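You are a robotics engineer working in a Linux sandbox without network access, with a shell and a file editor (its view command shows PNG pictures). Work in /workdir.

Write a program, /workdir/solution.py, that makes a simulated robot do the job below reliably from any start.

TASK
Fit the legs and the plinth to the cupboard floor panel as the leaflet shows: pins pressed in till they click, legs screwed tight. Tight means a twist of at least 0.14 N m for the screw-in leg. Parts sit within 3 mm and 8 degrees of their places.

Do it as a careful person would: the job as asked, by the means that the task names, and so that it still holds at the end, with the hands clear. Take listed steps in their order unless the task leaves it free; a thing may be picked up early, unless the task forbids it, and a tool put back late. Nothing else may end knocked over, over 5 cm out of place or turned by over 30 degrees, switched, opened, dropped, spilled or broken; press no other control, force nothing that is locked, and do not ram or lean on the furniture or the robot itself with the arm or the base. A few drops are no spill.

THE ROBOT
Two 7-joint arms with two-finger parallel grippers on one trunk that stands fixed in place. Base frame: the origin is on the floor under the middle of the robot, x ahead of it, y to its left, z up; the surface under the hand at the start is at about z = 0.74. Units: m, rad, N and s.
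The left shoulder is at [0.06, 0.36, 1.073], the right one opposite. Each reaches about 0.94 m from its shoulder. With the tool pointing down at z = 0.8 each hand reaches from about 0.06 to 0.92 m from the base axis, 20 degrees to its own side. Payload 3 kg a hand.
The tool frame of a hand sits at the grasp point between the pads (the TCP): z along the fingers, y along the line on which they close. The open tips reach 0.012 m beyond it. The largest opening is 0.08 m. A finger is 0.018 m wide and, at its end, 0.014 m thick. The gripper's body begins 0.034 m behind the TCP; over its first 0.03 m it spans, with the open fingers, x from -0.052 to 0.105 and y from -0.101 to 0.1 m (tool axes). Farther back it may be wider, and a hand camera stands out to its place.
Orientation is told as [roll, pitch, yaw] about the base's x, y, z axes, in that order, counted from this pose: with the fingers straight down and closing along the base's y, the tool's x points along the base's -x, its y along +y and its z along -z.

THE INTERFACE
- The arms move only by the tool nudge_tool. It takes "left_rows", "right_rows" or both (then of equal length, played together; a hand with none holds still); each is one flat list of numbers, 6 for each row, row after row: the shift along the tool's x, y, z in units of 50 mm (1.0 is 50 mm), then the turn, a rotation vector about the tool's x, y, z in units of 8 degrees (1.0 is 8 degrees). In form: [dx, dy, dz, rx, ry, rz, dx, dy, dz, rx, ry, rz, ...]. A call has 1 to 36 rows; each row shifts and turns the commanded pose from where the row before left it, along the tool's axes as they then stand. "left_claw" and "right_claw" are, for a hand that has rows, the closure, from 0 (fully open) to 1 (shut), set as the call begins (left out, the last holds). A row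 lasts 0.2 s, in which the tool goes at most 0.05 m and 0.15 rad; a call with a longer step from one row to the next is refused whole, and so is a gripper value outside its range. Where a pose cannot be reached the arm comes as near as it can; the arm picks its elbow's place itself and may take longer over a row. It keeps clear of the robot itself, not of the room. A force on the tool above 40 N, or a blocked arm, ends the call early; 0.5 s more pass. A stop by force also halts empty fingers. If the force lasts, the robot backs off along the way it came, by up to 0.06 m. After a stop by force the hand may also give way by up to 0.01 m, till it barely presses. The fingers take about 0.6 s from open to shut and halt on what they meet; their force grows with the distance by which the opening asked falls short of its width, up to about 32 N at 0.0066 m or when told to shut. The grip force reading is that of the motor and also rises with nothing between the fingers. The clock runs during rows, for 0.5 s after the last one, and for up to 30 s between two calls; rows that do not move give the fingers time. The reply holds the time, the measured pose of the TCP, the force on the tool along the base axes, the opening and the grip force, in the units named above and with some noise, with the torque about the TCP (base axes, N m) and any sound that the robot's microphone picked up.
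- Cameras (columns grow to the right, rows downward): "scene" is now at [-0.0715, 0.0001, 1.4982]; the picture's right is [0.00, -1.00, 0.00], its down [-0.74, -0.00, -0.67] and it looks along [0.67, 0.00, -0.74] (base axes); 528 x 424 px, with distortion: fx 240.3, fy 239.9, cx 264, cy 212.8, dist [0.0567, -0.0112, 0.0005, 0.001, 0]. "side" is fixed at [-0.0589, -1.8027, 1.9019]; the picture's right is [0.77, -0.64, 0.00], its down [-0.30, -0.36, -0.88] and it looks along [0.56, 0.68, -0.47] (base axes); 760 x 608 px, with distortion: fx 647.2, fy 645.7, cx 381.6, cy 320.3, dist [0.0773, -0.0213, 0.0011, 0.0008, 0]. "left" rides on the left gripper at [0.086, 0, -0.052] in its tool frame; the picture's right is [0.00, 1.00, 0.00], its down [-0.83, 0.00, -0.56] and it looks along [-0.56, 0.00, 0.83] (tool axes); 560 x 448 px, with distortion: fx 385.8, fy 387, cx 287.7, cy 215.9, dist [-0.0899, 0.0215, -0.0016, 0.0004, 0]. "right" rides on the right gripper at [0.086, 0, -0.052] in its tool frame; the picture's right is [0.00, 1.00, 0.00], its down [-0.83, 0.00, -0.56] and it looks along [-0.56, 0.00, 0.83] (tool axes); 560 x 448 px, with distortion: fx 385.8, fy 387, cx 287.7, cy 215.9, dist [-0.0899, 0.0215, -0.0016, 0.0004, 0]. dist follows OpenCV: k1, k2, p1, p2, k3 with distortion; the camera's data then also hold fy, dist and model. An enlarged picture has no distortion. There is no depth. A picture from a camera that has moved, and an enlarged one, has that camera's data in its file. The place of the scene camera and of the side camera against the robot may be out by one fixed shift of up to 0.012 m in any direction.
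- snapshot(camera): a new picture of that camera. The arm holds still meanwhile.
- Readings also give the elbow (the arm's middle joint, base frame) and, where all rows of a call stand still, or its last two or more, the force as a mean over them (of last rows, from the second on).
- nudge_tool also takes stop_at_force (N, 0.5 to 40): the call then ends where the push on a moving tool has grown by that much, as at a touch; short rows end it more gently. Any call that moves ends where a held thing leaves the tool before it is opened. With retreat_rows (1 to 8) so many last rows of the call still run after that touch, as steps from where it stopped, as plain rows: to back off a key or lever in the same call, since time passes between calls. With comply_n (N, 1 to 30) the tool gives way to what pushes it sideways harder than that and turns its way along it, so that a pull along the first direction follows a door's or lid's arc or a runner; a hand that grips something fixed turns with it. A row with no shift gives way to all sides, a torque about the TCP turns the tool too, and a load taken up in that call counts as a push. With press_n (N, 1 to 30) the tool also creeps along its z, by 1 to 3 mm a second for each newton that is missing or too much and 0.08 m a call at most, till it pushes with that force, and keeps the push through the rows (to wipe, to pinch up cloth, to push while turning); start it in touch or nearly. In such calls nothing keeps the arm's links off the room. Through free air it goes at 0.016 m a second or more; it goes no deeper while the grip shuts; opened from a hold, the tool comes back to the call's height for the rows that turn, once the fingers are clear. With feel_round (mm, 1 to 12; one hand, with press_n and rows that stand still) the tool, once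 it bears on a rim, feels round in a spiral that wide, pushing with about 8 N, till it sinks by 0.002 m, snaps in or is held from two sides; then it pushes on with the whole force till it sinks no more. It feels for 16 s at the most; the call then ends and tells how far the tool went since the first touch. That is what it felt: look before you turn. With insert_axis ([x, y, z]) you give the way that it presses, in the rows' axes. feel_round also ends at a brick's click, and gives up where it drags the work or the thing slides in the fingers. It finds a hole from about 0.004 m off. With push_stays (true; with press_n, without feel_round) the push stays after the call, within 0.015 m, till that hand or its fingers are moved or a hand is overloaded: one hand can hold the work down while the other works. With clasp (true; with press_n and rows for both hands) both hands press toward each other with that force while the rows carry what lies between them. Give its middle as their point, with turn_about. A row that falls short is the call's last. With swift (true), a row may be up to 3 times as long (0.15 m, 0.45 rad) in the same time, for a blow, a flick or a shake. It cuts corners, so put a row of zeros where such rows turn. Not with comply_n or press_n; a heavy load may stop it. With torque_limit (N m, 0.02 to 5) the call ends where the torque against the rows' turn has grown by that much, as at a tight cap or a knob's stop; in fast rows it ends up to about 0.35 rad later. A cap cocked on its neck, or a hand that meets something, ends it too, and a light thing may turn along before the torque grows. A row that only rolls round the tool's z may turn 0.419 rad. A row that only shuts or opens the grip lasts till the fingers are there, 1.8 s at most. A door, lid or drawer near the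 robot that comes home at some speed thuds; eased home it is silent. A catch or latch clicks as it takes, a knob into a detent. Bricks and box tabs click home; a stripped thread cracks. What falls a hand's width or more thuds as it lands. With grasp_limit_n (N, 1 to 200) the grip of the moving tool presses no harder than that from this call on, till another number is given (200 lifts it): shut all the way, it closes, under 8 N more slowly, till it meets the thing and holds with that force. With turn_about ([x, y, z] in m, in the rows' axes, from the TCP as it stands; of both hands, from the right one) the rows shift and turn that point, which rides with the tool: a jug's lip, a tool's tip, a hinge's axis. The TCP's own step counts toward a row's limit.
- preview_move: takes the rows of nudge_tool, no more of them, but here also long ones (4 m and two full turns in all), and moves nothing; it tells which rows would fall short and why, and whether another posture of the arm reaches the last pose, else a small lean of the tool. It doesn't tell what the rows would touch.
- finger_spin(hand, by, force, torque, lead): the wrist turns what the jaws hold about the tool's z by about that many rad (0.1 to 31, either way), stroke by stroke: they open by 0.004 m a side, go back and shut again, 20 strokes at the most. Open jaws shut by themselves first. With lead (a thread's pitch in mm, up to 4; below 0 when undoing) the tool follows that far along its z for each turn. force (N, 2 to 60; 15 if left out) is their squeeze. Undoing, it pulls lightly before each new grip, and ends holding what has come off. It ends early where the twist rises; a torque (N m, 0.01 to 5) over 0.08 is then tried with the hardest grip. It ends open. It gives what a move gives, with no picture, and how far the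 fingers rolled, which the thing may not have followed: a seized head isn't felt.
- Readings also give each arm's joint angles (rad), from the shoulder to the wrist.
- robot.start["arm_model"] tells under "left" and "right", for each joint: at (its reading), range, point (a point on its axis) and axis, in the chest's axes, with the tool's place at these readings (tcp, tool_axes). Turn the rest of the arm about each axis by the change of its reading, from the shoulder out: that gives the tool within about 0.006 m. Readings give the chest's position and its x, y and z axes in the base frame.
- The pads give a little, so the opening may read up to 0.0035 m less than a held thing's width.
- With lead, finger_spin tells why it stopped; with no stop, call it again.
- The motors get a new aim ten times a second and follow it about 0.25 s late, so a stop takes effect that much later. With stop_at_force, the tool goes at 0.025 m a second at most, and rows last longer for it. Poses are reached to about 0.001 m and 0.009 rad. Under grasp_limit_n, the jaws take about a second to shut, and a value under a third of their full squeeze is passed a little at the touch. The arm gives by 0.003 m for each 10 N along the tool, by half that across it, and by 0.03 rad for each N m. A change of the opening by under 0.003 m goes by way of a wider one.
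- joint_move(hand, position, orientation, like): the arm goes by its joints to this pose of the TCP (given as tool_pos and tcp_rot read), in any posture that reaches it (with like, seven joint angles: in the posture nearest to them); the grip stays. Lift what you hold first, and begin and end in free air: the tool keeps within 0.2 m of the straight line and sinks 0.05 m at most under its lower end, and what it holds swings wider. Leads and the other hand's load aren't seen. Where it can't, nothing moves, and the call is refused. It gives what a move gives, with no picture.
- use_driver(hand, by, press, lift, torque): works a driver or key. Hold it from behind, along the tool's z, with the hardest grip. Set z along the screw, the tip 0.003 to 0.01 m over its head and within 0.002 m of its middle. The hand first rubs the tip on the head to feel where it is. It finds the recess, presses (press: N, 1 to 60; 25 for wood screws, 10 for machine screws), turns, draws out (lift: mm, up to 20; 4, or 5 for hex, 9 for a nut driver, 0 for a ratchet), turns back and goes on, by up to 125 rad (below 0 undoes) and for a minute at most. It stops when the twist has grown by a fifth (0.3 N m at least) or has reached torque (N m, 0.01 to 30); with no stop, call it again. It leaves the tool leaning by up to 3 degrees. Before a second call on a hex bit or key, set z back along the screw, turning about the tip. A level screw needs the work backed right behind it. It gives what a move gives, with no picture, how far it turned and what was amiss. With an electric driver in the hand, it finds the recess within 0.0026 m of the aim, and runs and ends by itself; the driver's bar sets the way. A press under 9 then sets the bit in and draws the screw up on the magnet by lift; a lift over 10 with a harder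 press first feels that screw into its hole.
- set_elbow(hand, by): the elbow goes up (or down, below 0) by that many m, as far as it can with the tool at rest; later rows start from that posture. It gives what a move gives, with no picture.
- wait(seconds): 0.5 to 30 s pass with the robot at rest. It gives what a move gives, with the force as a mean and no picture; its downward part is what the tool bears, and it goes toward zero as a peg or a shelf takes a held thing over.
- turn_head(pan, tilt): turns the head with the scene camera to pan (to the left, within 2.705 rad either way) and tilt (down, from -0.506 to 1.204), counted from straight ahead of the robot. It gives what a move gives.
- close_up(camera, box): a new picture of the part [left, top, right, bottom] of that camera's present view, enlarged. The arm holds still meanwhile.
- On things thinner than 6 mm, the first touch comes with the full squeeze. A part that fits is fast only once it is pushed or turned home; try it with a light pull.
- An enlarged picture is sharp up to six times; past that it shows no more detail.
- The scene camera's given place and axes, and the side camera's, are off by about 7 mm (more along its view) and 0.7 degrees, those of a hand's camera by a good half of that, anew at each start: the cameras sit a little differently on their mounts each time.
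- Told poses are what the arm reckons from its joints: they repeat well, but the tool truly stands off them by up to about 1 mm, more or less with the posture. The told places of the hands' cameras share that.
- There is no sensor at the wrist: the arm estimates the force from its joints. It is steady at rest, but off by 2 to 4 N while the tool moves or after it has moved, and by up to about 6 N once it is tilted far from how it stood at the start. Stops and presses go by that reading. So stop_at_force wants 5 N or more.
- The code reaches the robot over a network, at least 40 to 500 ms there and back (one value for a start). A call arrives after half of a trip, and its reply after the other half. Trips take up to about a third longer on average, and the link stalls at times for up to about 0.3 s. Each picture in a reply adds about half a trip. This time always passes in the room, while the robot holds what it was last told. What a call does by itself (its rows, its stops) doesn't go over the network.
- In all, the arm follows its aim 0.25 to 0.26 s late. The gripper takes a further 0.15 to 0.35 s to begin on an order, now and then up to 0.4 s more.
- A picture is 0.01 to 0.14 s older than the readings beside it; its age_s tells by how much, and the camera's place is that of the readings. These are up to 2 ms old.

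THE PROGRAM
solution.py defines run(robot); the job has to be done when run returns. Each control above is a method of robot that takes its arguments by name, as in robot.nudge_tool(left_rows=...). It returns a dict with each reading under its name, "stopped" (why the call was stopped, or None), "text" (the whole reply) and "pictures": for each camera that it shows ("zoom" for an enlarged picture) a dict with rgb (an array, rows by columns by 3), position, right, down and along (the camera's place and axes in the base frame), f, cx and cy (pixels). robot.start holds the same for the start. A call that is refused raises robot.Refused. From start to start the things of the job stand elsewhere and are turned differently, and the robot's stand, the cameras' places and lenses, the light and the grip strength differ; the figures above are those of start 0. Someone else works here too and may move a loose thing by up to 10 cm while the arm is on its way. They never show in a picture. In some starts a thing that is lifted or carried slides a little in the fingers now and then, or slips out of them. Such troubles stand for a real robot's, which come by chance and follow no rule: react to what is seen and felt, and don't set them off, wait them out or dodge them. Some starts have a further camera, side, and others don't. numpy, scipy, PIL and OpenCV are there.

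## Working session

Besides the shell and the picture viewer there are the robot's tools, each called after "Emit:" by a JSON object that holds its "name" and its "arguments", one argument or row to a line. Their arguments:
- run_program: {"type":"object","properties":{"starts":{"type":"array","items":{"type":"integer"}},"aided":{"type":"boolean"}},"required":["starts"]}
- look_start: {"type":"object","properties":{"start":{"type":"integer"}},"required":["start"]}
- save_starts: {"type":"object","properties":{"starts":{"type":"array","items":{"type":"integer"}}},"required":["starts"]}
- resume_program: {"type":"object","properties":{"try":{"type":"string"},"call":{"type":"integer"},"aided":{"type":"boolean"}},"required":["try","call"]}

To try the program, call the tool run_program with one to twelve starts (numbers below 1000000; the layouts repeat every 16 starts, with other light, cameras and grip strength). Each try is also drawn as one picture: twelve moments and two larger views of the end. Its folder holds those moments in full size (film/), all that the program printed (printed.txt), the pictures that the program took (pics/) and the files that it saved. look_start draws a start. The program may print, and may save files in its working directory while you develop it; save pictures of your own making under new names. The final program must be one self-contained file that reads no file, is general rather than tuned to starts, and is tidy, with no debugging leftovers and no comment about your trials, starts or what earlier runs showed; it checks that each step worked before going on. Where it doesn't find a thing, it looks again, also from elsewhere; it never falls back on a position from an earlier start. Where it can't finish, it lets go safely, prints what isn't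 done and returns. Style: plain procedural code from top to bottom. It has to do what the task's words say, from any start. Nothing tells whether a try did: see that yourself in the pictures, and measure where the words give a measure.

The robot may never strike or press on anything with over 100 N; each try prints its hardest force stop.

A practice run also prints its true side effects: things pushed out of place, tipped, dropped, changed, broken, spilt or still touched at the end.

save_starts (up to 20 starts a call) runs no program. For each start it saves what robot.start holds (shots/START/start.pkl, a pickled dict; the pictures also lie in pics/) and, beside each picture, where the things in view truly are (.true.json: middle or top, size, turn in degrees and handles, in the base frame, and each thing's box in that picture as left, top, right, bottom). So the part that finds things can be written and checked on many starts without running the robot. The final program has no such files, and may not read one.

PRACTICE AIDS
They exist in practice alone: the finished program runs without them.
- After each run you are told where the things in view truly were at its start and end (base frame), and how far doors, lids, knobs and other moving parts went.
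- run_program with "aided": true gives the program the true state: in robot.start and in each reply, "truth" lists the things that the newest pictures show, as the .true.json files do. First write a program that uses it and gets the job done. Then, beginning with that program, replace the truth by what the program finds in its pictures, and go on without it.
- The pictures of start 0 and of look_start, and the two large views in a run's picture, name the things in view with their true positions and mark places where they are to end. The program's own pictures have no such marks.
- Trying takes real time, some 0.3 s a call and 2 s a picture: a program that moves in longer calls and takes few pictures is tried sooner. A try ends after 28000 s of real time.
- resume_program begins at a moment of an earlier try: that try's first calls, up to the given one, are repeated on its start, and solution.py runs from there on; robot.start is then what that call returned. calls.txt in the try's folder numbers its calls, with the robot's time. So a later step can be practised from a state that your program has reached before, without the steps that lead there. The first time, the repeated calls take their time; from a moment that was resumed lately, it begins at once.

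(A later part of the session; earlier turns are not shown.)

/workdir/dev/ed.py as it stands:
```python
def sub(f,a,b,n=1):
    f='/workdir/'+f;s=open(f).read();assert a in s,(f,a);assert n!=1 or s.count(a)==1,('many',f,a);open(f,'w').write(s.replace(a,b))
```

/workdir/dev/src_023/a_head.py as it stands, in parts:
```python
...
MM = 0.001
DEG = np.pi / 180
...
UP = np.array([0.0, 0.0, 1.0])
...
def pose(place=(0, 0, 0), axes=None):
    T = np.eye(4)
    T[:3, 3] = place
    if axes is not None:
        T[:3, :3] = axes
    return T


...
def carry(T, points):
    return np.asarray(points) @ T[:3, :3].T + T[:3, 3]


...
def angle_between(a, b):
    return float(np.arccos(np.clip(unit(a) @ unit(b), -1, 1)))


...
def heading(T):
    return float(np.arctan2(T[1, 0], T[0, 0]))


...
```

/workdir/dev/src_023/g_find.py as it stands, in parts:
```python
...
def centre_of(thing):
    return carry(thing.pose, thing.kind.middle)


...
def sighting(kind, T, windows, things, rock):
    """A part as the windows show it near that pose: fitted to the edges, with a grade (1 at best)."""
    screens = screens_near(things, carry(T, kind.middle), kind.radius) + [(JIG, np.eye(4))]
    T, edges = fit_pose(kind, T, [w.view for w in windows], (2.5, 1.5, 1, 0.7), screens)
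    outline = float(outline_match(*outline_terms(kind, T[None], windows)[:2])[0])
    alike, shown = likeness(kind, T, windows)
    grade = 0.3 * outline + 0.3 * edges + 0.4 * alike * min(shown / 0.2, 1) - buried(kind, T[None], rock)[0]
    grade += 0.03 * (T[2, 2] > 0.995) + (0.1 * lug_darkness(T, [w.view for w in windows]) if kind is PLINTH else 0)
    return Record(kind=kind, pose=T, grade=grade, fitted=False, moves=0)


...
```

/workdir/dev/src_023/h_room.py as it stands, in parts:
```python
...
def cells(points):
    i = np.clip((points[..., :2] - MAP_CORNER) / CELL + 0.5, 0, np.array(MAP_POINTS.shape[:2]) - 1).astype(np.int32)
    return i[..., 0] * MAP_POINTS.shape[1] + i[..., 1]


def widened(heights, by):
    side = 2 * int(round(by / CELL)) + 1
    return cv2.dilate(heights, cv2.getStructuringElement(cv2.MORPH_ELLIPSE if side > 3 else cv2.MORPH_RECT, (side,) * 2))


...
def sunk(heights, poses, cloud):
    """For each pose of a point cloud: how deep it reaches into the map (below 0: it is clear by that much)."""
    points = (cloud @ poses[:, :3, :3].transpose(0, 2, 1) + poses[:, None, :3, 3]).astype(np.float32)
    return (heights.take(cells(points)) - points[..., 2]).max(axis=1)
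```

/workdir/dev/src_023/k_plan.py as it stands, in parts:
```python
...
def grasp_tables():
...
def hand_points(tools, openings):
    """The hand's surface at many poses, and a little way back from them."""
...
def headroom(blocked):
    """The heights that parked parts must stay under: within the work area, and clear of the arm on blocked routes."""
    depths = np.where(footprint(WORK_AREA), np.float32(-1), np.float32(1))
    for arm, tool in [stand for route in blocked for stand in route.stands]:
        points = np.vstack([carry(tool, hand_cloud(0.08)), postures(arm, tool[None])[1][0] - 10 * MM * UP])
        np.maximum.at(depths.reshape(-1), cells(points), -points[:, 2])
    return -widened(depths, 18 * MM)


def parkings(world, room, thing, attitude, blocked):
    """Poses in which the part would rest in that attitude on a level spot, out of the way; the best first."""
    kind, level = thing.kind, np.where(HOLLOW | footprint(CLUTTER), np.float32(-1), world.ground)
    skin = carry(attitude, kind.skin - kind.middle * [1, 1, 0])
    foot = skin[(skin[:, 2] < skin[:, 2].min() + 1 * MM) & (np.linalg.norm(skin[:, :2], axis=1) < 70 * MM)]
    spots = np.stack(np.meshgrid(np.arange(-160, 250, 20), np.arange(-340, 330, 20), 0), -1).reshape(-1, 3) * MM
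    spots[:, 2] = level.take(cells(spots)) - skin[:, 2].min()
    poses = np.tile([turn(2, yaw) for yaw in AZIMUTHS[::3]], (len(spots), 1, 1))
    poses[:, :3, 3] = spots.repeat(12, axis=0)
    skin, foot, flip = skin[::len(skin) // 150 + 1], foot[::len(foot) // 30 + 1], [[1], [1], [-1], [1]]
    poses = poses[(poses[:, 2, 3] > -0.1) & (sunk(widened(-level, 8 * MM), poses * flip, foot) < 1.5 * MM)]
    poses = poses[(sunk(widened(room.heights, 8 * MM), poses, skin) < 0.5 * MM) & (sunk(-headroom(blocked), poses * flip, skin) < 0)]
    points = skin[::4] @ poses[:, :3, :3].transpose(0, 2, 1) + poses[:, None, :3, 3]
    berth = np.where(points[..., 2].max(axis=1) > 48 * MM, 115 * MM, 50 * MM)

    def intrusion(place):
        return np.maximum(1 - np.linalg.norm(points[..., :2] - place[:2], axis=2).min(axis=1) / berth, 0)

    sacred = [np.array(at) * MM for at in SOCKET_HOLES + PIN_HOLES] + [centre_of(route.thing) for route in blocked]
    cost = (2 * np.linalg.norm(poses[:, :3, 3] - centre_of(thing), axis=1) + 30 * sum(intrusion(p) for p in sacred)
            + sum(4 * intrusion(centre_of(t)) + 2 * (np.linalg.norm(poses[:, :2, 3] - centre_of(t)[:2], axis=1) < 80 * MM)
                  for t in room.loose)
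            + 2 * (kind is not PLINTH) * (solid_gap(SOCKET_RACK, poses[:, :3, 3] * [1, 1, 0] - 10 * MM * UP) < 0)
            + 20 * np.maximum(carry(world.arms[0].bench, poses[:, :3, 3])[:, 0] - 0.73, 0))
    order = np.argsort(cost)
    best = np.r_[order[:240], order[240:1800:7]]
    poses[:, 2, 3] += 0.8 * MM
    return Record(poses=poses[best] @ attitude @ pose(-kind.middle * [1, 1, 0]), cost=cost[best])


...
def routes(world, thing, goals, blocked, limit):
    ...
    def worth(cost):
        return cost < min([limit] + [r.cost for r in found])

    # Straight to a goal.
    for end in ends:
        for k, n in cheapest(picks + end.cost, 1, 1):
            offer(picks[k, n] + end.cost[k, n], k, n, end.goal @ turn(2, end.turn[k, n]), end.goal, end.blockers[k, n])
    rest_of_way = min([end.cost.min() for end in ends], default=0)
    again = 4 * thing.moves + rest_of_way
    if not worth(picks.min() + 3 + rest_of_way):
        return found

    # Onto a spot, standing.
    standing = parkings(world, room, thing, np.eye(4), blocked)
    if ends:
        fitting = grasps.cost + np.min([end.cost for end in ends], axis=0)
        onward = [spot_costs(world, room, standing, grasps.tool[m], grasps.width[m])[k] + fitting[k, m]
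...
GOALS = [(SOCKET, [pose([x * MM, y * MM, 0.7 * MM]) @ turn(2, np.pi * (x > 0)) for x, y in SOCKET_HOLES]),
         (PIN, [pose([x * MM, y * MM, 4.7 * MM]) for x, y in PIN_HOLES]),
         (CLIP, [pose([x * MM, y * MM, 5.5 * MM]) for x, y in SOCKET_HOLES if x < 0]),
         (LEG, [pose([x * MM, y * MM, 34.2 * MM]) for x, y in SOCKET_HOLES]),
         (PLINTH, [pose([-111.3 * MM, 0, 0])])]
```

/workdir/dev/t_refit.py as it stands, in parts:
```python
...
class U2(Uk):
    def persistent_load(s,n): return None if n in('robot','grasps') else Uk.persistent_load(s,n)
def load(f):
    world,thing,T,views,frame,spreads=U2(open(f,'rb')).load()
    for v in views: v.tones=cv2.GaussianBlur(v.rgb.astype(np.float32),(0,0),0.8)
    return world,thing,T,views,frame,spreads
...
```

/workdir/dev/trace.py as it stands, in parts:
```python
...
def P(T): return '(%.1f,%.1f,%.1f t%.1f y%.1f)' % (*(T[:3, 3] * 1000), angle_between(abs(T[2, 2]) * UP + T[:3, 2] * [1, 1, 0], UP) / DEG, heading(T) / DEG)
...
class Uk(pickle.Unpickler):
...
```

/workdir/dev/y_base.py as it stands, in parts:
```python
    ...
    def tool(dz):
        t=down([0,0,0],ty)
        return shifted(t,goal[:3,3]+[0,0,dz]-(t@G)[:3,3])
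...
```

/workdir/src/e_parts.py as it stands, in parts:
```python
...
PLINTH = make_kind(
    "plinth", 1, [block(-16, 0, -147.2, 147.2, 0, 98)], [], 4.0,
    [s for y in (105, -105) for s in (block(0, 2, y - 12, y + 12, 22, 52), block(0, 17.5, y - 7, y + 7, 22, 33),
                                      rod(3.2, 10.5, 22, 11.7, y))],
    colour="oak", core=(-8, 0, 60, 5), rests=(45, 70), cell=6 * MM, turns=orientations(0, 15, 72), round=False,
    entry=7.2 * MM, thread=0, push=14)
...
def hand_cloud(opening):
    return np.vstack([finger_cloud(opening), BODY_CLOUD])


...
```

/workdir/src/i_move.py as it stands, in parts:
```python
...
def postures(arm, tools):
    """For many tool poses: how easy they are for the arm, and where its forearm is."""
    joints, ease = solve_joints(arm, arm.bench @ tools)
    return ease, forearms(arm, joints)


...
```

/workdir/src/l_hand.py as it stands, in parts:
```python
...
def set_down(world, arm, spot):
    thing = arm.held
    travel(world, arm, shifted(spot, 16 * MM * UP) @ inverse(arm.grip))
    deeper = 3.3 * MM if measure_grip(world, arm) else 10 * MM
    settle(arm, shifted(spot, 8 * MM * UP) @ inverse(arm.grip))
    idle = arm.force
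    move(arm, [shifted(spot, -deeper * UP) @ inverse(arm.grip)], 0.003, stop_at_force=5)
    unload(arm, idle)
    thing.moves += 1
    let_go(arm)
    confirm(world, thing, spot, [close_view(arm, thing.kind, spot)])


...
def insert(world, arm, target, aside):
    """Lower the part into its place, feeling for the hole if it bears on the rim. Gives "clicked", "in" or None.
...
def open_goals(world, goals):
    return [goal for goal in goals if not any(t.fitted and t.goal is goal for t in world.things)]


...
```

View /workdir/runs/027_start44/film.png

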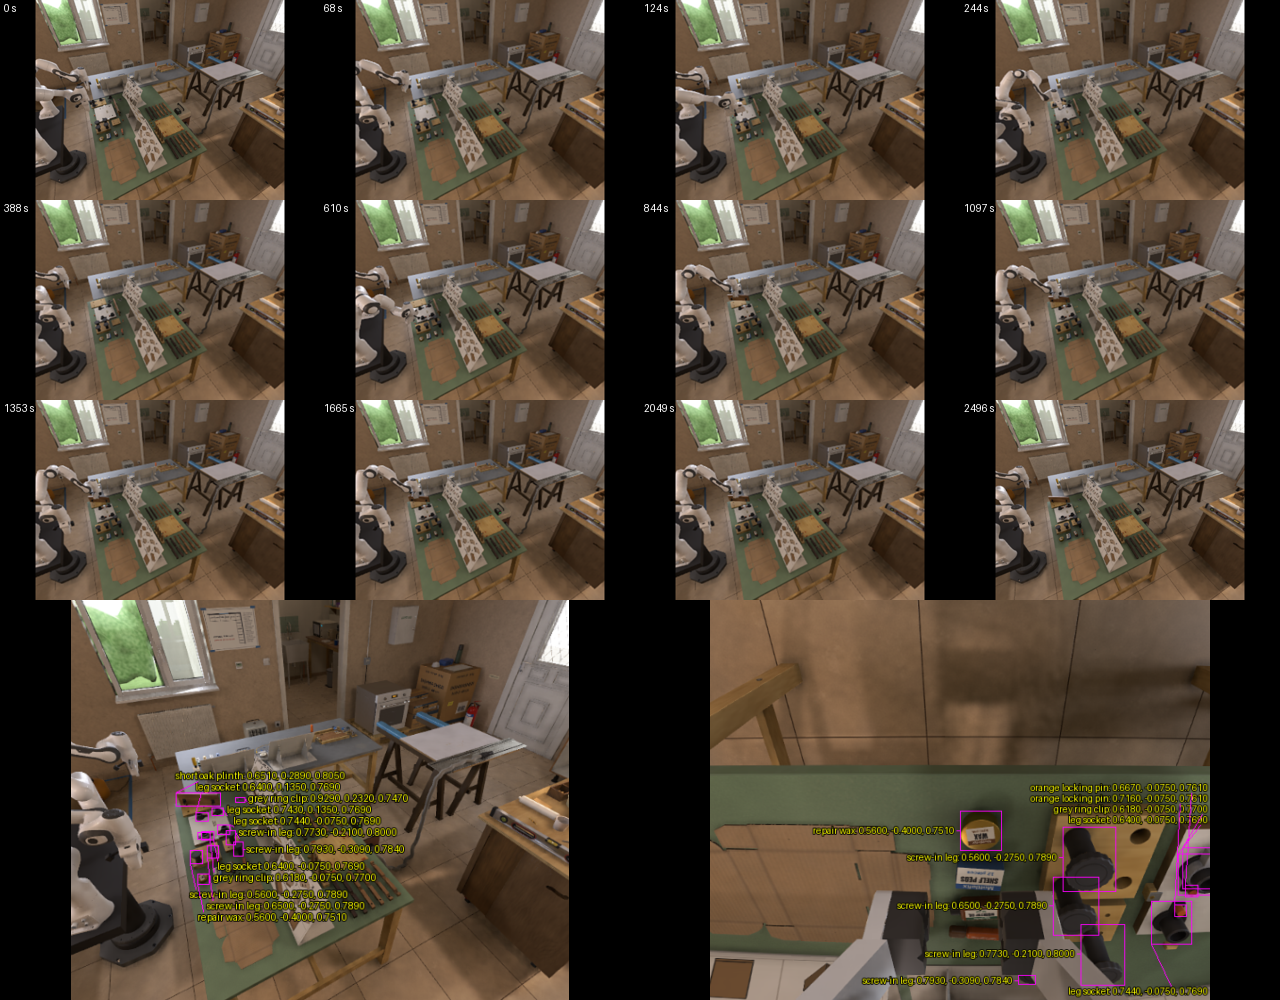

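```bash
cd /workdir/dev; cat t_plan.py; cat t_far.py | head -40; cat common.py | head -30; ls ../runs/027_start44/dbg/state3*.pkl; dev=1; grep -n "STOP\|stopped" ../runs/027_start40/log.txt | cut -c1-260 | awk '{print}' | grep -v "stop_at_force" | head
```

```text
from common import *
g=load();globals().update(g)
K={k.name:k for k in (SOCKET,PIN,CLIP,LEG,PLINTH)}
if '-c' in sys.argv:
    _nr=g['next_route']
    def nr(world,things,goals,blocked=()):
        if blocked: b=blocked[-1];print('   blocked',b.thing.kind.name,(b.thing.pose[:3,3]*1000).round(),'->',(b.target[:3,3]*1000).round(),'c%.1f'%b.cost,b.arm.hand,[(t.kind.name,(t.pose[:3,3]*1000).round()) for t in b.blockers])
        return _nr(world,things,goals,blocked)
    g['next_route']=next_route=nr
t0=time.time();GR=grasp_tables()
if '-g' in sys.argv: print('tables %.1f'%(time.time()-t0),{k:(len(v.cost),int((v.cost<9).sum())) for k,v in GR.items()},len(BODY_CLOUD),len(FINGER_CLOUD))
def tl(T): return '%d'%round(angle_between(T[:3,2],UP)/DEG)
for s in [int(a) for a in sys.argv[1:] if a[0]!='-']:
    d=pickle.load(open(glob.glob(f'/workdir/runs/01[12]_start{s}/survey.pkl')[0],'rb'))
    arms=[make_arm(Record(start=d['start']),h) for h in HANDS];c=pickle.load(open('cals2.pkl','rb'))[s]
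    for a in arms: vars(a).update(c[a.hand])
    th,edge=pickle.load(open(f'w/things{s}.pkl','rb'))
    world=Record(arms=arms,ground=fixed_heights(edge),grasps=GR,failed=[],ghosts=[],things=[Record(kind=K[n],pose=T,fitted=False,moves=0,doubts=0) for n,T,gr in th])
    t0=time.time();out=[]
    for kind,goals in GOALS:
        goals=list(goals);n=0
        while goals and n<12:
            n+=1;r=next_route(world,[t for t in world.things if t.kind is kind and not t.fitted],goals)
            if not r: pickle.dump(world,open('/tmp/stuck.pkl','wb'));out.append('STUCK %s'%kind.name);break
            t=r.thing;G=GR[t.kind.name];p=t.pose[:3,3]*1000
            lean=angle_between(-(r.start@G.approach[r.grasp])[:3,2],UP)/DEG;mis=angle_between(-G.tool[r.grasp][:3,2],UP)/DEG
            if r.cost>2.5 or r.goal is None or '-v' in sys.argv:
                out.append('%s(%d,%d t%s)%s c%.1f lean%d mis%d w%d%s%s'%(t.kind.name,p[0],p[1],tl(t.pose),r.arm.hand[0].upper(),r.cost,lean,mis,G.width[r.grasp]*1000,' HAND' if r.meeting is not None else '',' PARK(%d,%d,%d t%s)'%(*(r.target[:3,3]*1000),tl(r.target)) if r.goal is None else ''))
            t.pose=r.target;t.moves+=1
            if r.goal is not None: t.fitted=True;goals=[x for x in goals if x is not r.goal]
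    print(s,'%.0fs'%(time.time()-t0),'; '.join(out),flush=True)
import sys; sys.path.insert(0,'/workdir/dev'); args=sys.argv[1:]; sys.argv=sys.argv[:1]
from t_refit import *
w=U2(open('/workdir/runs/%s.pkl'%args[0],'rb')).load(); w.grasps=grasp_tables()
kind={k.name:k for k in KINDS}[args[1]]
print('bench',P(w.arms[0].bench))
for t in w.things:
    if not t.fitted: print(t.kind.name,P(t.pose),end='; ')
print()
thing=max([t for t in w.things if t.kind is kind and not t.fitted],key=lambda t:t.pose[0,3])
G=w.grasps[kind.name]; room=make_room(w,thing); start=settled(thing); tools=start@G.approach
lean=np.arccos(np.clip(-tools[:,2,2],-1,1)); ok=np.flatnonzero((G.cost<np.inf)&(lean<75*DEG))
c,b=crowding(room,hand_points(tools[ok],G.opening[ok]))
for k,arm in enumerate(w.arms):
    e,f=postures(arm,tools[ok]); J=solve_joints(arm,arm.bench@tools[ok])[0]
    cl=(f[...,2]-widened(room.fixed,10*MM).take(cells(f))).min(axis=1); cl2,met=crowding(room,f-np.float32(8*MM*UP))
    seen=set()
    for i in np.argsort(-e):
        z=tools[ok[i],:3,2]; key=(round(lean[ok[i]]/DEG/5),round(np.arctan2(z[1],z[0])/DEG/10))
        if e[i]>-0.2 and (c[i]<np.inf or len(args)>2) and key not in seen and len(seen)<16:
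            seen.add(key); print(arm.hand,'lean %.0f az %.0f head %.0f w%.0f'%(lean[ok[i]]/DEG,np.arctan2(z[1],z[0])/DEG,heading(tools[ok[i]])/DEG,G.width[ok[i]]*1000),'ease %.2f clear %.0f'%(e[i],cl[i]*1000),c[i],[t.kind.name for t in named(room,b[i])],cl2[i],[t.kind.name for t in named(room,met[i])],np.array2string(J[i],precision=2))
if len(args)>2:
    arm=w.arms[args[2]=='right']; e,f=postures(arm,tools[ok])
    for i in np.argsort(-e)[:24]:
        p=hand_points(tools[ok[i:i+1]],G.opening[ok[i:i+1]])[0]; d=room.fixed.take(cells(p))-p[:,2]+1.2*MM; k=d.argmax()
        print(P(tools[ok[i]]),'w%.0f ease %.2f depth %.1f at'%(G.width[ok[i]]*1000,e[i],d[k]*1000),p[k]*1000,'tool',carry(inverse(tools[ok[i]]),p[k])*1000)
    x=MAP_POINTS[:,0,0]
    for y in range(-100,360,50): h=w.ground[:,int((y*MM-MAP_CORNER[1])/CELL)]; print(y,'%.0f'%(x[(h>-17*MM)&(x>0.2)][0]*1000),end='; ')
import sys,pickle,glob,json,time,os
import numpy as np, cv2
np.set_printoptions(precision=4,suppress=True,linewidth=200)
sys.path.insert(0,'/workdir/dev')
from mont import mont
def load(names=None):
    g={}
    fs=sorted(glob.glob('/workdir/src/*.py')) if names is None else [f'/workdir/src/{n}.py' for n in names]
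    src=''.join(open(f).read() for f in fs)
    open('/tmp/sol_all.py','w').write(src)
    exec(compile(src,'/tmp/sol_all.py','exec'),g)
    return g
SURVEYS=list(range(14))
def survey(g,s,cal=True):
    """arms and views of a recorded survey"""
    d=pickle.load(open(glob.glob(f'/workdir/runs/00[89]_start{s}/survey.pkl')[0],'rb'))
    st=pickle.load(open(f'/workdir/shots/{s}/start.pkl','rb'))
    arms={h:g['make_arm'](g['Record'](start=st),h) for h in ('left','right')}
    if cal:
        c=pickle.load(open('/workdir/dev/cals.pkl','rb'))[s]
        for h in arms:
            for k,v in c[h].items(): setattr(arms[h],k,v)
    views=[]
    for e in d['log']:
        v=g['make_view'](arms[e['hand']],e['pic']);v.tag=e['tag'];v.truth=e['truth'];views.append(v)
    return arms,views
def overlay(g,v,items,k=1,gain=1.3):
    im=(255*(v.rgb[...,::-1]/255.)**(1/gain)).astype(np.uint8)
    im=cv2.resize(im,None,fx=k,fy=k,interpolation=cv2.INTER_CUBIC)
    for n,(shape,T) in enumerate(items):
../runs/027_start44/dbg/state336.pkl
../runs/027_start44/dbg/state360.pkl
../runs/027_start44/dbg/state382.pkl
179:    #159 414s l nudge_ rows=3 press_n=14 feel_round=2.5 (-61.1,-106.1,32.7 t0.7 y70.0) F [ 2.4 -1.  -1.1] o36.3 the left tool went since the first touch: [0.0016, -0.0001, -0.0113] | stopped in row 3 (left hand): it sank and bears again, or is held from tw
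256:    #214 535s r nudge_ rows=3 press_n=14 feel_round=2.5 (-23.7,103.7,21.4 t1.9 y-10.7) F [1.  0.3 0.3] o12.9 the right tool went since the first touch: [0.0007, -0.0009, -0.0042] | stopped in row 3 (right hand): it sank and bears again, or is held from two
295:    #241 591s l nudge_ rows=3 press_n=14 feel_round=2.5 (23.6,104.0,24.9 t0.9 y-179.8) F [2.6 1.6 0.2] o12.5 the left tool went since the first touch: [-0.0001, -0.0002, -0.0059] | stopped in row 3 (left hand): it sank and bears again, or is held from two 
487:    #383 966s r finger by=31 force=20 torque=0.25 lead=4 (61.1,-104.9,95.8 t0.3 y-121.3) F [ 1.4  0.6 -2. ] o69.8 fingers rolled: 0.733 | strokes: 2 | stopped: the twist at the wrist rose to the torque asked for J[ 0.42  0.41 -0.09  2.14  0.07  0.6  -0.74]
530:    #409 1070s r finger by=31 force=20 torque=0.25 lead=4 (-61.1,-103.8,97.4 t0.5 y99.6) F [ 3.4  0.9 -0.2] o55.0 stops so far: 1, the hardest at 40 N | stopped: the force on the tool passed its limit at 40 N (the readings are from after the stop); the com
537:    #413 1097s r finger by=31 force=20 torque=0.25 lead=4 (-61.9,-104.2,97.1 t0.7 y-130.1) F [ 2.4 -0.2 -0.4] o70.2 stops so far: 1, the hardest at 40 N | fingers rolled: 1.536 | strokes: 3 | stopped: the twist at the wrist rose to the torque asked for J[ 
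587:    #441 1230s r finger by=31 force=20 torque=0.25 lead=4 (-62.1,106.1,95.4 t0.4 y-131.8) F [ 1.3  0.5 -2.7] o70.2 stops so far: 1, the hardest at 40 N | fingers rolled: 1.623 | strokes: 3 | stopped: the twist at the wrist rose to the torque asked for J[ 0
640:    #472 1363s r finger by=31 force=20 torque=0.25 lead=4 (60.8,105.7,96.2 t0.1 y-134.5) F [ 2.2 -0.2 -0.4] o69.8 stops so far: 1, the hardest at 40 N | fingers rolled: 1.641 | strokes: 3 | stopped: the twist at the wrist rose to the torque asked for J[ 0.
```

```bash
cd /workdir/dev; export OMP_NUM_THREADS=1 OPENBLAS_NUM_THREADS=1; cat t_refit.py | head -20; cat > t_next.py <<'E'
import sys; sys.path.insert(0,'/workdir/dev'); args=sys.argv[1:]; sys.argv=sys.argv[:1]
import t_refit; from t_refit import *
g=t_refit.g
w=U2(open('/workdir/runs/%s.pkl'%args[0],'rb')).load(); w.grasps=grasp_tables()
_nr=g['next_route']
def nr(world,things,goals,blocked=()):
    if blocked: b=blocked[-1];print('   blocked',b.thing.kind.name,P(b.thing.pose),'->',P(b.target),'c%.1f'%b.cost,b.arm.hand,[P(s[1]) for s in b.stands],[(t.kind.name,P(t.pose)) for t in b.blockers])
    return _nr(world,things,goals,blocked)
g['next_route']=nr
for n in range(int(args[1]) if len(args)>1 else 3):
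    due=[(k,open_goals(w,gs)) for k,gs in GOALS if open_goals(w,gs)]
    if not due: print('done'); break
    kind,goals=due[0]; r=nr(w,[t for t in w.things if t.kind is kind and not t.fitted],goals)
    if not r: print('STUCK'); break
    G=w.grasps[r.thing.kind.name]
    print(r.thing.kind.name,P(r.thing.pose),r.arm.hand,'c%.1f'%r.cost,'tool',P(r.start@G.approach[r.grasp]),'HAND'*(r.meeting is not None),'PARK'*(r.goal is None),'->',P(r.target))
    r.thing.pose=r.target; r.thing.moves+=1
    if r.goal is not None: r.thing.fitted=True; r.thing.goal=r.goal
E
python t_next.py 027_start44/dbg/state360 3; sed -n 515,540p ../runs/027_start40/log.txt | cut -c1-330
```

```text
import sys,glob,os
os.chdir('/tmp')
src=''.join(open(f).read() for f in sorted(glob.glob('/workdir/src/*.py')))
exec(src); exec(open('/workdir/dev/trace.py').read().split('def wrap(')[0])
GT=None
class U2(Uk):
    def persistent_load(s,n): return None if n in('robot','grasps') else Uk.persistent_load(s,n)
def load(f):
    world,thing,T,views,frame,spreads=U2(open(f,'rb')).load()
    for v in views: v.tones=cv2.GaussianBlur(v.rgb.astype(np.float32),(0,0),0.8)
    return world,thing,T,views,frame,spreads
if __name__=='__main__':
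  _l=likeness; _f=fit_pose; got={}
  def likeness(*a): got['l']=_l(*a); return got['l']
  def fit_pose(*a): r=_f(*a); got['e']=r[1]; return r
  for run in sys.argv[1:]:
    for f in sorted(glob.glob(f'/workdir/runs/{run}_refit.pkl')):
        world,thing,T,views,frame,spreads=load(f); got['l']=(0,0)
        if any(a.held is thing for a in world.arms): T=thing.pose; spreads=(0.7,0.7,0.7,0.3,1,1)
        R,g=refit(world,thing,T,views,frame,spreads)
  refit socket grade 0.87 (-61.7,-105.3,0.7 t0.2 y-0.0) moved [-0.2 -0.3 -0.  -0.1  0.2 -0. ]
  lineup mouth (-61.7,-105.3,34.2 t0.0 y10.0) seat (-61.7,-105.3,34.2 t0.0 y10.0)
    #401 997s r nudge_ rows=4 (-61.1,-104.8,123.0 t0.4 y179.9) F [ 2.7 -0.2 -2.5] o55.0  
    #402 1000s r nudge_ rows=7 stop_at_force=7 (-61.2,-105.1,108.7 t1.1 y179.8) F [ 1.2 -0.3 -1.6] o55.0 stopped in row 7 (right hand): the force on the tool changed by as much as was asked; the commanded pose now lies on the row's line, as far along as the tool got 
    #403 1001s r nudge_ rows=3 press_n=6 (-61.4,-105.3,108.6 t1.2 y179.8) F [1.2 0.  5.2] o55.0  
  held at (-61.8,-105.2,46.3 t0.4 y9.8)
    #404 1002s r nudge_ rows=1 (-61.4,-105.2,108.6 t1.1 y179.9) F [ 2.7  1.1 -0.8] o55.0  
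INSERT in
    #405 1066s r finger by=31 force=20 torque=0.25 lead=4 (-63.0,-105.3,99.9 t0.5 y99.6) F [ 2.   0.3 -0.3] o69.8 fingers rolled: 17.104 | strokes: 6 J[ 0.46  0.14 -0.04  2.55  0.02  0.44  1.81] low 251/251
  refit leg grade 0.75 (-61.5,-103.8,35.5 t0.1 y11.9) moved [0.2 1.2 1.3 0.  0.1 1.9]
  refit leg grade 0.75 (-61.5,-103.6,35.6 t0.1 y8.8) moved [ 0.2  1.4 -2.6  0.   0.1 -1.2]
  refit leg grade 0.59 (-61.4,-103.2,41.3 t0.5 y10.0) moved [ 0.3  1.8 -0.9  0.1  0.5  0. ]
  refit leg grade 0.51 (-61.3,-103.6,44.3 t1.0 y10.0) moved [ 0.2  1.2 -1.9 -0.7  0.7 -0. ]
    #407 1067s r nudge_ rows=1 claw=0.12 (-63.0,-105.3,99.9 t0.5 y99.6) F [ 2.   0.6 -1. ] o69.8  
    #408 1069s r nudge_ rows=2 (-61.0,-103.7,97.3 t0.5 y99.6) F [ 1.7 -1.1 -0.9] o69.8  
    #409 1070s r finger by=31 force=20 torque=0.25 lead=4 (-61.1,-103.8,97.4 t0.5 y99.6) F [ 3.4  0.9 -0.2] o55.0 stops so far: 1, the hardest at 40 N | stopped: the force on the tool passed its limit at 40 N (the readings are from after the stop); the commanded pose is now the measured one | fingers rolled: 0.0 | strokes: 0 J[ 
  refit leg grade 0.72 (-61.2,-103.7,35.8 t1.4 y9.8) moved [ 0.5  1.2  1.6  1.1 -0.8 -0.2]
  refit leg grade 0.72 (-61.3,-104.0,35.8 t1.6 y9.9) moved [ 0.4  1.1 -2.4  1.4 -0.6 -0.1]
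  refit leg grade 0.57 (-61.9,-102.3,43.1 t0.4 y9.8) moved [ 0.1  2.7  0.9 -0.1 -0.4 -0.2]
  refit leg grade 0.51 (-61.2,-104.3,43.8 t0.4 y9.8) moved [ 0.3  0.6 -2.4 -0.2  0.3 -0.2]
    #411 1072s r nudge_ rows=1 claw=0.12 (-61.4,-103.8,97.5 t0.3 y99.6) F [3.3 0.2 0.1] o69.4 stops so far: 1, the hardest at 40 N 
    #412 1073s r nudge_ rows=2 (-62.1,-104.9,97.6 t0.3 y99.6) F [ 1.5 -0.7  0. ] o69.4 stops so far: 1, the hardest at 40 N 
    #413 1097s r finger by=31 force=20 torque=0.25 lead=4 (-61.9,-104.2,97.1 t0.7 y-130.1) F [ 2.4 -0.2 -0.4] o70.2 stops so far: 1, the hardest at 40 N | fingers rolled: 1.536 | strokes: 3 | stopped: the twist at the wrist rose to the torque asked for J[ 0.2   0.16  0.21  2.54 -0.1   0.44 -0.38] low 247/247
  refit leg grade 0.78 (-62.1,-105.0,34.3 t0.3 y10.0) moved [-0.6  0.1  0.1  0.3  0.1 -0. ]
  refit leg grade 0.78 (-62.1,-105.0,34.4 t0.3 y10.0) moved [-0.6  0.1 -3.8  0.3  0.  -0. ]
  refit leg grade 0.54 (-62.7,-107.0,44.0 t1.0 y12.3) moved [-1.4 -1.7  1.8  0.3 -1.   2.3]Traceback (most recent call last):
  File "/workdir/dev/t_next.py", line 3, in <module>
    g=t_refit.g
      ^^^^^^^^^
AttributeError: module 't_refit' has no attribute 'g'
```

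```bash
cd /workdir/dev; export OMP_NUM_THREADS=1 OPENBLAS_NUM_THREADS=1; sed -i 's/^g=t_refit.g/g=vars(t_refit)/' t_next.py; python t_next.py 027_start44/dbg/state360 3; python t_far.py 027_start44/dbg/state382 clip
```

```text
   blocked clip (247.0,197.0,-17.3 t0.1 y-28.1) -> (-61.5,105.0,5.5 t0.0 y0.0) c12.9 left ['(211.8,215.8,-1.5 t23.0 y151.9)', '(-101.4,105.0,21.3 t23.0 y180.0)'] [('plinth', '(155.0,-0.1,-18.0 t0.3 y0.0)')]
plinth (155.0,-0.1,-18.0 t0.3 y0.0) left c16.4 tool (134.5,-0.1,71.2 t21.5 y-92.9)  PARK -> (-39.6,260.6,-1.2 t0.0 y-120.0)
   blocked clip (247.0,197.0,-17.3 t0.1 y-28.1) -> (-61.5,105.0,5.5 t0.0 y0.0) c12.9 left ['(211.8,215.8,-1.5 t23.0 y151.9)', '(-101.4,105.0,21.3 t23.0 y180.0)'] [('plinth', '(-39.6,260.6,-1.2 t0.0 y-120.0)')]
plinth (-39.6,260.6,-1.2 t0.0 y-120.0) left c16.8 tool (-35.6,267.6,87.8 t0.0 y150.0)  PARK -> (-39.6,260.6,-1.2 t0.0 y-120.0)
   blocked clip (247.0,197.0,-17.3 t0.1 y-28.1) -> (-61.5,105.0,5.5 t0.0 y0.0) c12.9 left ['(211.8,215.8,-1.5 t23.0 y151.9)', '(-101.4,105.0,21.3 t23.0 y180.0)'] [('plinth', '(-39.6,260.6,-1.2 t0.0 y-120.0)')]
plinth (-39.6,260.6,-1.2 t0.0 y-120.0) left c20.8 tool (-35.6,267.6,87.8 t0.0 y150.0)  PARK -> (-39.6,260.6,-1.2 t0.0 y-120.0)
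bench (692.0,29.9,758.6 t0.0 y0.0)
plinth (-39.4,260.9,-1.3 t0.1 y-120.0); leg (100.7,-339.4,4.8 t0.4 y60.0); leg (-131.4,-304.9,8.7 t0.4 y-51.9); leg (80.0,-239.8,21.3 t0.3 y60.0); leg (-41.3,-305.1,9.1 t0.2 y178.4); clip (247.0,197.0,-17.3 t0.1 y-28.1); 
left lean 23 az -28 head 152 w18 ease 0.07 clear 102 0.0 [] 1.0 ['plinth'] [ 0.1   1.36  0.05  0.79  0.18  0.63 -0.52]
left lean 45 az -8 head -8 w47 ease 0.06 clear 4 1.0 ['plinth'] 1.0 ['plinth'] [ 0.14  1.48  0.01  0.78 -0.08  0.1  -3.07]
left lean 45 az 2 head 2 w47 ease 0.02 clear 1 1.0 ['plinth'] inf ['plinth'] [ 0.17  1.48 -0.09  0.74 -0.44  0.16 -2.5 ]
left lean 38 az -8 head -8 w47 ease -0.03 clear 31 1.0 ['plinth'] 1.0 ['plinth'] [ 0.14  1.49  0.02  0.69 -0.06  0.3  -3.1 ]
left lean 38 az -18 head -18 w47 ease -0.06 clear 55 1.0 ['plinth'] 1.0 ['plinth'] [ 0.12  1.5   0.07  0.66  0.19  0.34 -3.51]
left lean 38 az 2 head 2 w47 ease -0.07 clear 18 1.0 ['plinth'] 1.0 ['plinth'] [ 0.15  1.5  -0.02  0.65 -0.3   0.35 -2.7 ]
left lean 45 az -18 head -18 w47 ease -0.13 clear 30 1.0 ['plinth'] 1.0 ['plinth'] [ 0.1   1.48  0.15  0.76  0.27  0.14 -3.65]
```

```bash
cd /workdir/dev; export OMP_NUM_THREADS=1 OPENBLAS_NUM_THREADS=1; cat > t_lay.py <<'E'
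import sys; sys.path.insert(0,'/workdir/dev'); sys.argv=sys.argv[:1]
from t_refit import *
out={}
for s in range(32,48):
    d=glob.glob('/workdir/runs/02[67]_start%d'%s)[0]
    f=sorted(glob.glob(d+'/dbg/state*.pkl'))[0]
    w=U2(open(f,'rb')).load()
    out[s%16]=f
    print(s%16,P(w.arms[0].bench),' '.join('%s(%d,%d,%d t%d)'%(t.kind.name[:3],*(t.pose[:3,3]*1000).round(),round(angle_between(t.pose[:3,2],UP)/DEG)) + ('y%d'%(heading(t.pose)/DEG) if t.kind is PLINTH else '') for t in w.things))
pickle.dump(out,open('/workdir/dev/w/first_states.pkl','wb'))
E
python t_lay.py
```

```text
0 (591.3,29.6,758.5 t0.1 y-0.1) pli(155,0,-18 t0)y0 leg(16,-318,5 t0) leg(-132,-305,9 t0) leg(-152,-76,4 t0) leg(-157,49,4 t0) soc(-19,305,-1 t1) soc(-126,305,-2 t1) soc(-149,167,0 t3) soc(70,197,-6 t6) cli(195,210,-17 t0) cli(138,334,-17 t0) pin(244,33,-2 t0) pin(182,-180,-1 t1) pin(-126,-361,-2 t1) pin(124,-138,-11 t91)
1 (640.3,-20.1,758.4 t0.2 y-0.1) pli(155,0,-18 t0)y0 leg(-182,-169,4 t0) leg(39,-167,4 t0) leg(170,-321,4 t1) leg(-42,-305,9 t0) soc(-167,125,-5 t27) soc(197,222,-6 t0) soc(-126,305,-2 t1) soc(-56,170,0 t3) cli(95,199,-17 t0) cli(225,318,-17 t0) pin(196,-222,-2 t1) pin(54,-325,-2 t1) pin(66,-103,3 t26) pin(204,18,-2 t1)
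2 (592.0,29.7,758.6 t0.1 y-0.0) pli(155,0,-18 t0)y0 leg(-132,-218,9 t0) leg(-149,-83,4 t1) leg(43,-329,3 t1) leg(-132,-305,8 t1) soc(-18,218,-2 t0) soc(-157,99,-4 t27) soc(-18,304,-1 t2) soc(-126,304,-1 t1) cli(185,243,-17 t0) cli(173,325,-17 t0) pin(-179,-154,-2 t2) pin(178,-306,-1 t1) pin(110,1,-2 t1) pin(-195,-407,-2 t1)
3 (640.5,-20.5,758.5 t0.1 y-0.0) pli(155,0,-18 t0)y0 leg(-155,-139,4 t0) leg(-162,85,4 t0) leg(-172,-18,4 t0) leg(104,-321,4 t0) soc(-18,218,-2 t1) soc(-18,305,-2 t1) soc(-126,218,-2 t1) soc(-126,305,-1 t2) cli(111,242,-17 t0) cli(222,214,-17 t0) pin(92,-176,-2 t2) pin(204,-108,-2 t1) pin(-171,-81,-1 t0) pin(-125,-301,3 t3)
4 (592.0,-70.2,759.2 t0.1 y0.0) pli(155,-1,-19 t0)y0 leg(14,-299,4 t1) leg(-42,-218,9 t1) leg(-132,-305,8 t1) leg(-159,-111,5 t1) soc(80,224,-6 t6) soc(-164,29,-5 t12) soc(-67,170,0 t2) soc(-184,281,-5 t28) cli(190,236,-17 t0) cli(200,347,-17 t0) pin(-190,-194,-2 t2) pin(-152,-365,-3 t1) pin(214,61,-2 t1) pin(103,-175,-11 t92)
5 (641.2,29.8,759.0 t0.1 y0.0) pli(220,22,-18 t0)y-170 leg(15,-316,4 t0) leg(-164,-109,4 t0) leg(-70,-167,7 t41) leg(-132,-305,9 t1) soc(-126,217,-2 t1) soc(-151,108,-4 t18) soc(-185,324,-5 t28) soc(-162,1,-5 t28) cli(91,237,-18 t0) cli(181,331,-18 t0) pin(129,-105,-2 t1) pin(104,-302,-2 t1) pin(13,-192,-2 t0) pin(191,-205,-11 t91)
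6 (591.6,130.0,758.6 t0.0 y-0.0) pli(155,0,-18 t0)y0 leg(17,-340,4 t1) leg(145,-336,4 t1) leg(-175,-79,4 t1) leg(-45,-168,14 t77) soc(52,163,0 t2) soc(-126,304,-2 t1) soc(-153,136,-5 t28) soc(-13,350,-4 t16) cli(197,222,-17 t0) cli(118,325,-17 t0) pin(19,-212,-2 t1) pin(225,-84,-1 t0) pin(152,-182,-1 t1) pin(200,76,-2 t1)
7 (590.4,-21.1,758.8 t0.1 y-0.1) pli(155,0,-18 t0)y0 leg(-131,-218,9 t0) leg(-131,-305,9 t0) leg(-41,-218,9 t0) leg(-195,-113,4 t1) soc(62,105,1 t0) soc(-19,218,-2 t0) soc(-155,109,-5 t16) soc(-11,368,-5 t15) cli(113,246,-17 t0) cli(222,253,-17 t0) pin(53,-352,-2 t1) pin(-2,-358,-2 t1) pin(224,-51,-2 t0) pin(-114,-361,-2 t1)
8 (540.5,-69.5,758.7 t0.1 y0.0) pli(155,0,-18 t0)y0 leg(-42,-305,9 t0) leg(-132,-218,9 t0) leg(-41,-218,9 t0) leg(-132,-305,9 t0) soc(-167,19,-6 t1) soc(-145,162,0 t4) soc(-19,304,-1 t1) soc(71,180,-5 t28) cli(93,316,-17 t0) cli(206,278,-17 t0) pin(-166,-84,-2 t2) pin(184,-220,-1 t1) pin(154,-367,-2 t2) pin(39,-160,-2 t1)
9 (642.3,130.4,758.9 t0.1 y0.0) pli(155,0,-18 t0)y0 leg(-151,-148,4 t0) leg(113,-335,3 t1) leg(-131,-218,9 t0) leg(-76,-167,13 t76) soc(-126,218,-1 t1) soc(-18,304,-1 t1) soc(122,313,-6 t0) soc(-126,304,-1 t2) cli(109,234,-17 t0) cli(217,143,-17 t0) pin(39,-185,-2 t3) pin(166,-216,-2 t1) pin(-179,-49,-2 t1) pin(-197,-266,-1 t2)
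10 (641.8,-20.3,758.7 t0.0 y-0.0) pli(155,0,-18 t0)y0 leg(33,-315,5 t1) leg(-130,-167,5 t2) leg(55,-169,4 t1) leg(-42,-218,9 t0) soc(-18,305,-2 t1) soc(-172,163,-5 t27) soc(-177,-30,-6 t1) soc(-54,160,0 t3) cli(145,214,-17 t0) cli(114,287,-17 t0) pin(184,-217,-2 t1) pin(-23,-364,-1 t1) pin(104,-345,-2 t0) pin(255,-69,-2 t0)
11 (591.1,129.2,758.7 t0.1 y-0.1) pli(187,100,-18 t0)y179 leg(-132,-218,9 t0) leg(83,-324,3 t1) leg(-41,-305,9 t0) leg(-131,-305,8 t0) soc(-18,218,-1 t1) soc(-18,305,-1 t1) soc(-126,305,-2 t1) soc(120,75,-3 t10) cli(99,184,-17 t0) cli(206,298,-17 t1) pin(127,-116,-2 t1) pin(153,-249,-1 t1) pin(-174,-71,-2 t1) pin(-173,-138,-1 t1)
12 (692.0,29.9,758.6 t0.0 y0.0) pli(155,0,-18 t0)y0 leg(-131,-218,9 t0) leg(-131,-305,9 t0) leg(-41,-218,9 t0) leg(-41,-305,9 t0) soc(-126,218,-1 t1) soc(-18,305,-1 t1) soc(121,302,-6 t0) soc(-126,305,-1 t2) cli(86,227,-17 t0) cli(247,197,-17 t0) pin(-150,4,-2 t1) pin(159,-261,-2 t2) pin(-204,-153,-2 t1) pin(-99,-176,-11 t91)
13 (591.5,-69.6,758.4 t0.0 y0.0) pli(155,0,-18 t0)y0 leg(101,-325,4 t0) leg(-167,-95,4 t1) leg(-55,-172,4 t0) leg(-131,-305,9 t0) soc(100,267,-7 t0) soc(61,105,1 t0) soc(-147,154,-5 t28) soc(-188,335,-5 t27) cli(238,253,-17 t0) cli(258,90,-17 t0) pin(69,-162,-2 t1) pin(199,-113,-2 t1) pin(-189,-155,-1 t1) pin(121,-5,-11 t90)
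14 (592.0,30.4,758.8 t0.1 y-0.0) pli(155,0,-18 t0)y0 leg(91,-341,3 t0) leg(-139,-171,4 t0) leg(-42,-218,9 t0) leg(-132,-305,8 t1) soc(-149,19,-3 t17) soc(-126,305,-1 t1) soc(63,193,-5 t27) soc(201,320,-6 t0) cli(185,237,-17 t0) cli(106,301,-17 t0) pin(-151,-90,-2 t1) pin(-70,-164,-2 t0) pin(183,-245,-1 t1) pin(210,-80,-2 t1)
15 (591.0,-19.7,759.1 t0.0 y-0.0) pli(155,0,-18 t0)y0 leg(21,-172,4 t0) leg(-41,-305,9 t0) leg(-153,-32,4 t1) leg(-121,-357,3 t0) soc(-18,218,-2 t1) soc(-135,174,0 t3) soc(74,317,-6 t1) soc(-126,305,-1 t1) cli(83,226,-17 t0) cli(185,276,-17 t0) pin(-172,-155,-2 t1) pin(149,-280,-2 t1) pin(-81,-159,-2 t1) pin(122,-91,-10 t90)
```

```bash
cd /workdir/dev; export OMP_NUM_THREADS=1 OPENBLAS_NUM_THREADS=1; python - <<'E'
from ed import sub
sub('src/k_plan.py','''        points = np.vstack([carry(tool, hand_cloud(0.08)), postures(arm, tool[None])[1][0] - 10 * MM * UP])
        np.maximum.at(depths.reshape(-1), cells(points), -points[:, 2])
    return -widened(depths, 18 * MM)
''','''        points = np.vstack([hand_points(tool[None], np.array([0.06]))[0], postures(arm, tool[None])[1][0] - 12 * MM * UP])
        np.maximum.at(depths.reshape(-1), cells(points), -points[:, 2])
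    return -widened(depths, 24 * MM)
''')
sub('src/k_plan.py','''    poses = poses[(sunk(widened(room.heights, 8 * MM), poses, skin) < 0.5 * MM) & (sunk(-headroom(blocked), poses * flip, skin) < 0)]
''','''    poses = poses[sunk(widened(room.heights, 8 * MM), poses, skin) < 0.5 * MM]
    poses = poses[sunk(-headroom(blocked), poses * flip, edges[::len(edges) // 150 + 1]) < 0]
''')
sub('src/k_plan.py','''    skin = carry(attitude, kind.skin - kind.middle * [1, 1, 0])
''','''    skin, edges = (carry(attitude, points - kind.middle * [1, 1, 0]) for points in (kind.skin, kind.edges))
''')
sub('src/k_plan.py','''                  for t in room.loose)
''','''                  for t in room.loose)
            + sum(10 * (np.linalg.norm(poses[:, :2, 3] - tried[:2], axis=1) < 30 * MM) for tried in thing.spots * bool(blocked))
''')
sub('src/k_plan.py','again = 4 * thing.moves + rest_of_way','again = 4 * len(thing.spots) + rest_of_way')
sub('src/g_find.py','fitted=False, moves=0)','fitted=False, spots=[])')
sub('src/l_hand.py','    thing.moves += 1\n','    thing.spots.append(carry(spot, thing.kind.middle))\n')
sub('dev/t_refit.py','''    def persistent_load(s,n): return None if n in('robot','grasps') else Uk.persistent_load(s,n)
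''','''    def persistent_load(s,n): return None if n in('robot','grasps') else Uk.persistent_load(s,n)
    def load(s):
        w=Uk.load(s)
        for t in getattr(w,'things',[]): vars(t).setdefault('spots',[centre_of(t)]*getattr(t,'moves',0))
        return w
''')
sub('dev/t_next.py','r.thing.moves+=1','r.thing.spots.append(centre_of(r.thing))')
E
python t_next.py 027_start44/dbg/state360 12
```

```text
   blocked clip (247.0,197.0,-17.3 t0.1 y-28.1) -> (-61.5,105.0,5.5 t0.0 y0.0) c12.9 left ['(211.8,215.8,-1.5 t23.0 y151.9)', '(-101.4,105.0,21.3 t23.0 y180.0)'] [('plinth', '(155.0,-0.1,-18.0 t0.3 y0.0)')]
plinth (155.0,-0.1,-18.0 t0.3 y0.0) left c57.5 tool (134.5,-0.1,71.2 t12.8 y-91.4)  PARK -> (0.0,-39.2,0.8 t0.0 y-90.0)
clip (247.0,197.0,-17.3 t0.1 y-28.1) left c4.9 tool (211.8,215.8,-1.5 t23.0 y151.9)   -> (-61.5,105.0,5.5 t0.0 y0.0)
leg (100.7,-339.4,4.8 t0.4 y60.0) right c0.1 tool (100.7,-339.4,66.8 t0.0 y170.0)   -> (61.5,-105.0,34.2 t0.0 y10.0)
leg (80.0,-239.8,21.3 t0.3 y60.0) right c0.1 tool (80.0,-239.8,83.3 t0.0 y170.0)   -> (-61.5,-105.0,34.2 t0.0 y10.0)
leg (-131.4,-304.9,8.7 t0.4 y-51.9) right c0.7 tool (-131.4,-304.9,70.7 t0.0 y170.0)   -> (-61.5,105.0,34.2 t0.0 y10.0)
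leg (-41.3,-305.1,9.1 t0.2 y178.4) right c4.1 tool (-41.3,-305.1,71.1 t0.0 y130.0)  PARK -> (-100.0,-240.0,30.3 t0.0 y30.0)
leg (-100.0,-240.0,30.3 t0.0 y30.0) left c0.9 tool (-100.0,-240.0,92.3 t0.0 y140.0)   -> (61.5,105.0,34.2 t0.0 y40.0)
plinth (0.0,-39.2,0.8 t0.0 y-90.0) left c0.5 tool (0.0,-31.2,89.8 t0.0 y-0.0)   -> (-111.3,0.0,0.0 t0.0 y0.0)
done
```

```bash
cd /workdir; grep -h "ROUTE \(pli\|cli\)" runs/02[0-9]_start28/log.txt runs/0*_start12/log.txt | cut -c1-200 | tail -14
```

```text
ROUTE clip (86.0,227.4,-17.0 t0.2 y177.4) left c0.8 tool (86.0,227.4,-2.9 t0.0 y137.4) mis0 w47   -> (-61.5,-105.0,5.5 t0.0 y0.0) real 860 cpu 120
ROUTE clip (86.0,227.3,-17.2 t0.3 y177.4) left c0.8 tool (86.0,227.3,-3.1 t0.0 y137.4) mis0 w47   -> (-61.5,-105.0,5.5 t0.0 y0.0) real 722 cpu 101
ROUTE plinth (154.8,0.3,-18.0 t0.2 y-0.0) left c6.7 tool (134.4,0.3,71.2 t21.5 y-92.9) mis19 w16  PARK -> (-59.6,259.4,-1.2 t0.0 y120.0) real 768 cpu 104
ROUTE clip (246.9,196.9,-17.3 t0.3 y-28.0) left c8.2 tool (211.7,215.6,-1.5 t23.0 y152.0) mis22 w17  PARK -> (30.1,25.8,0.8 t0.0 y30.0) real 816 cpu 107
ROUTE clip (30.9,26.1,0.8 t0.1 y30.1) left c1.1 tool (30.9,26.1,14.9 t0.0 y-169.9) mis0 w47   -> (-61.5,105.0,5.5 t0.0 y0.0) real 851 cpu 108
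ROUTE plinth (-58.4,259.6,-1.3 t0.1 y119.9) left c0.2 tool (-54.4,252.6,87.7 t0.0 y-150.1) mis0 w16   -> (-111.3,0.0,0.0 t0.0 y0.0) real 1445 cpu 122grep: runs/0*_start12/log.txt: No such file or directory
```

```bash
cd /workdir/dev; export OMP_NUM_THREADS=1 OPENBLAS_NUM_THREADS=1; python - <<'E'
from ed import sub
sub('src/k_plan.py','''[1][0] - 12 * MM * UP])''','''[1][0] - 10 * MM * UP])''')
sub('src/k_plan.py','''widened(depths, 24 * MM)''','''widened(depths, 19 * MM)''')
sub('src/k_plan.py','''sum(10 * (np.linalg.norm(poses[:, :2, 3] - tried''','''sum(30 * (np.linalg.norm(poses[:, :2, 3] - tried''')
E
python t_next.py 027_start44/dbg/state360 4; python t_next.py 025_start28/dbg/state3$(ls ../runs/025_start28/dbg/ | grep state3 | head -2 | tail -1 | cut -c7-8) 4
```

```text
   blocked clip (247.0,197.0,-17.3 t0.1 y-28.1) -> (-61.5,105.0,5.5 t0.0 y0.0) c12.9 left ['(211.8,215.8,-1.5 t23.0 y151.9)', '(-101.4,105.0,21.3 t23.0 y180.0)'] [('plinth', '(155.0,-0.1,-18.0 t0.3 y0.0)')]
plinth (155.0,-0.1,-18.0 t0.3 y0.0) left c53.4 tool (134.5,-0.1,71.2 t21.5 y-92.9)  PARK -> (20.0,-20.8,0.8 t0.0 y90.0)
clip (247.0,197.0,-17.3 t0.1 y-28.1) left c4.9 tool (211.8,215.8,-1.5 t23.0 y151.9)   -> (-61.5,105.0,5.5 t0.0 y0.0)
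leg (100.7,-339.4,4.8 t0.4 y60.0) right c0.1 tool (100.7,-339.4,66.8 t0.0 y170.0)   -> (61.5,-105.0,34.2 t0.0 y10.0)
leg (80.0,-239.8,21.3 t0.3 y60.0) right c0.1 tool (80.0,-239.8,83.3 t0.0 y170.0)   -> (-61.5,-105.0,34.2 t0.0 y10.0)ls: cannot access '../runs/025_start28/dbg/': No such file or directory
Traceback (most recent call last):
  File "/workdir/dev/t_next.py", line 4, in <module>
    w=U2(open('/workdir/runs/%s.pkl'%args[0],'rb')).load(); w.grasps=grasp_tables()
         ~~~~^^^^^^^^^^^^^^^^^^^^^^^^^^^^^^^^^^^^^
FileNotFoundError: [Errno 2] No such file or directory: '/workdir/runs/025_start28/dbg/state3.pkl'
```

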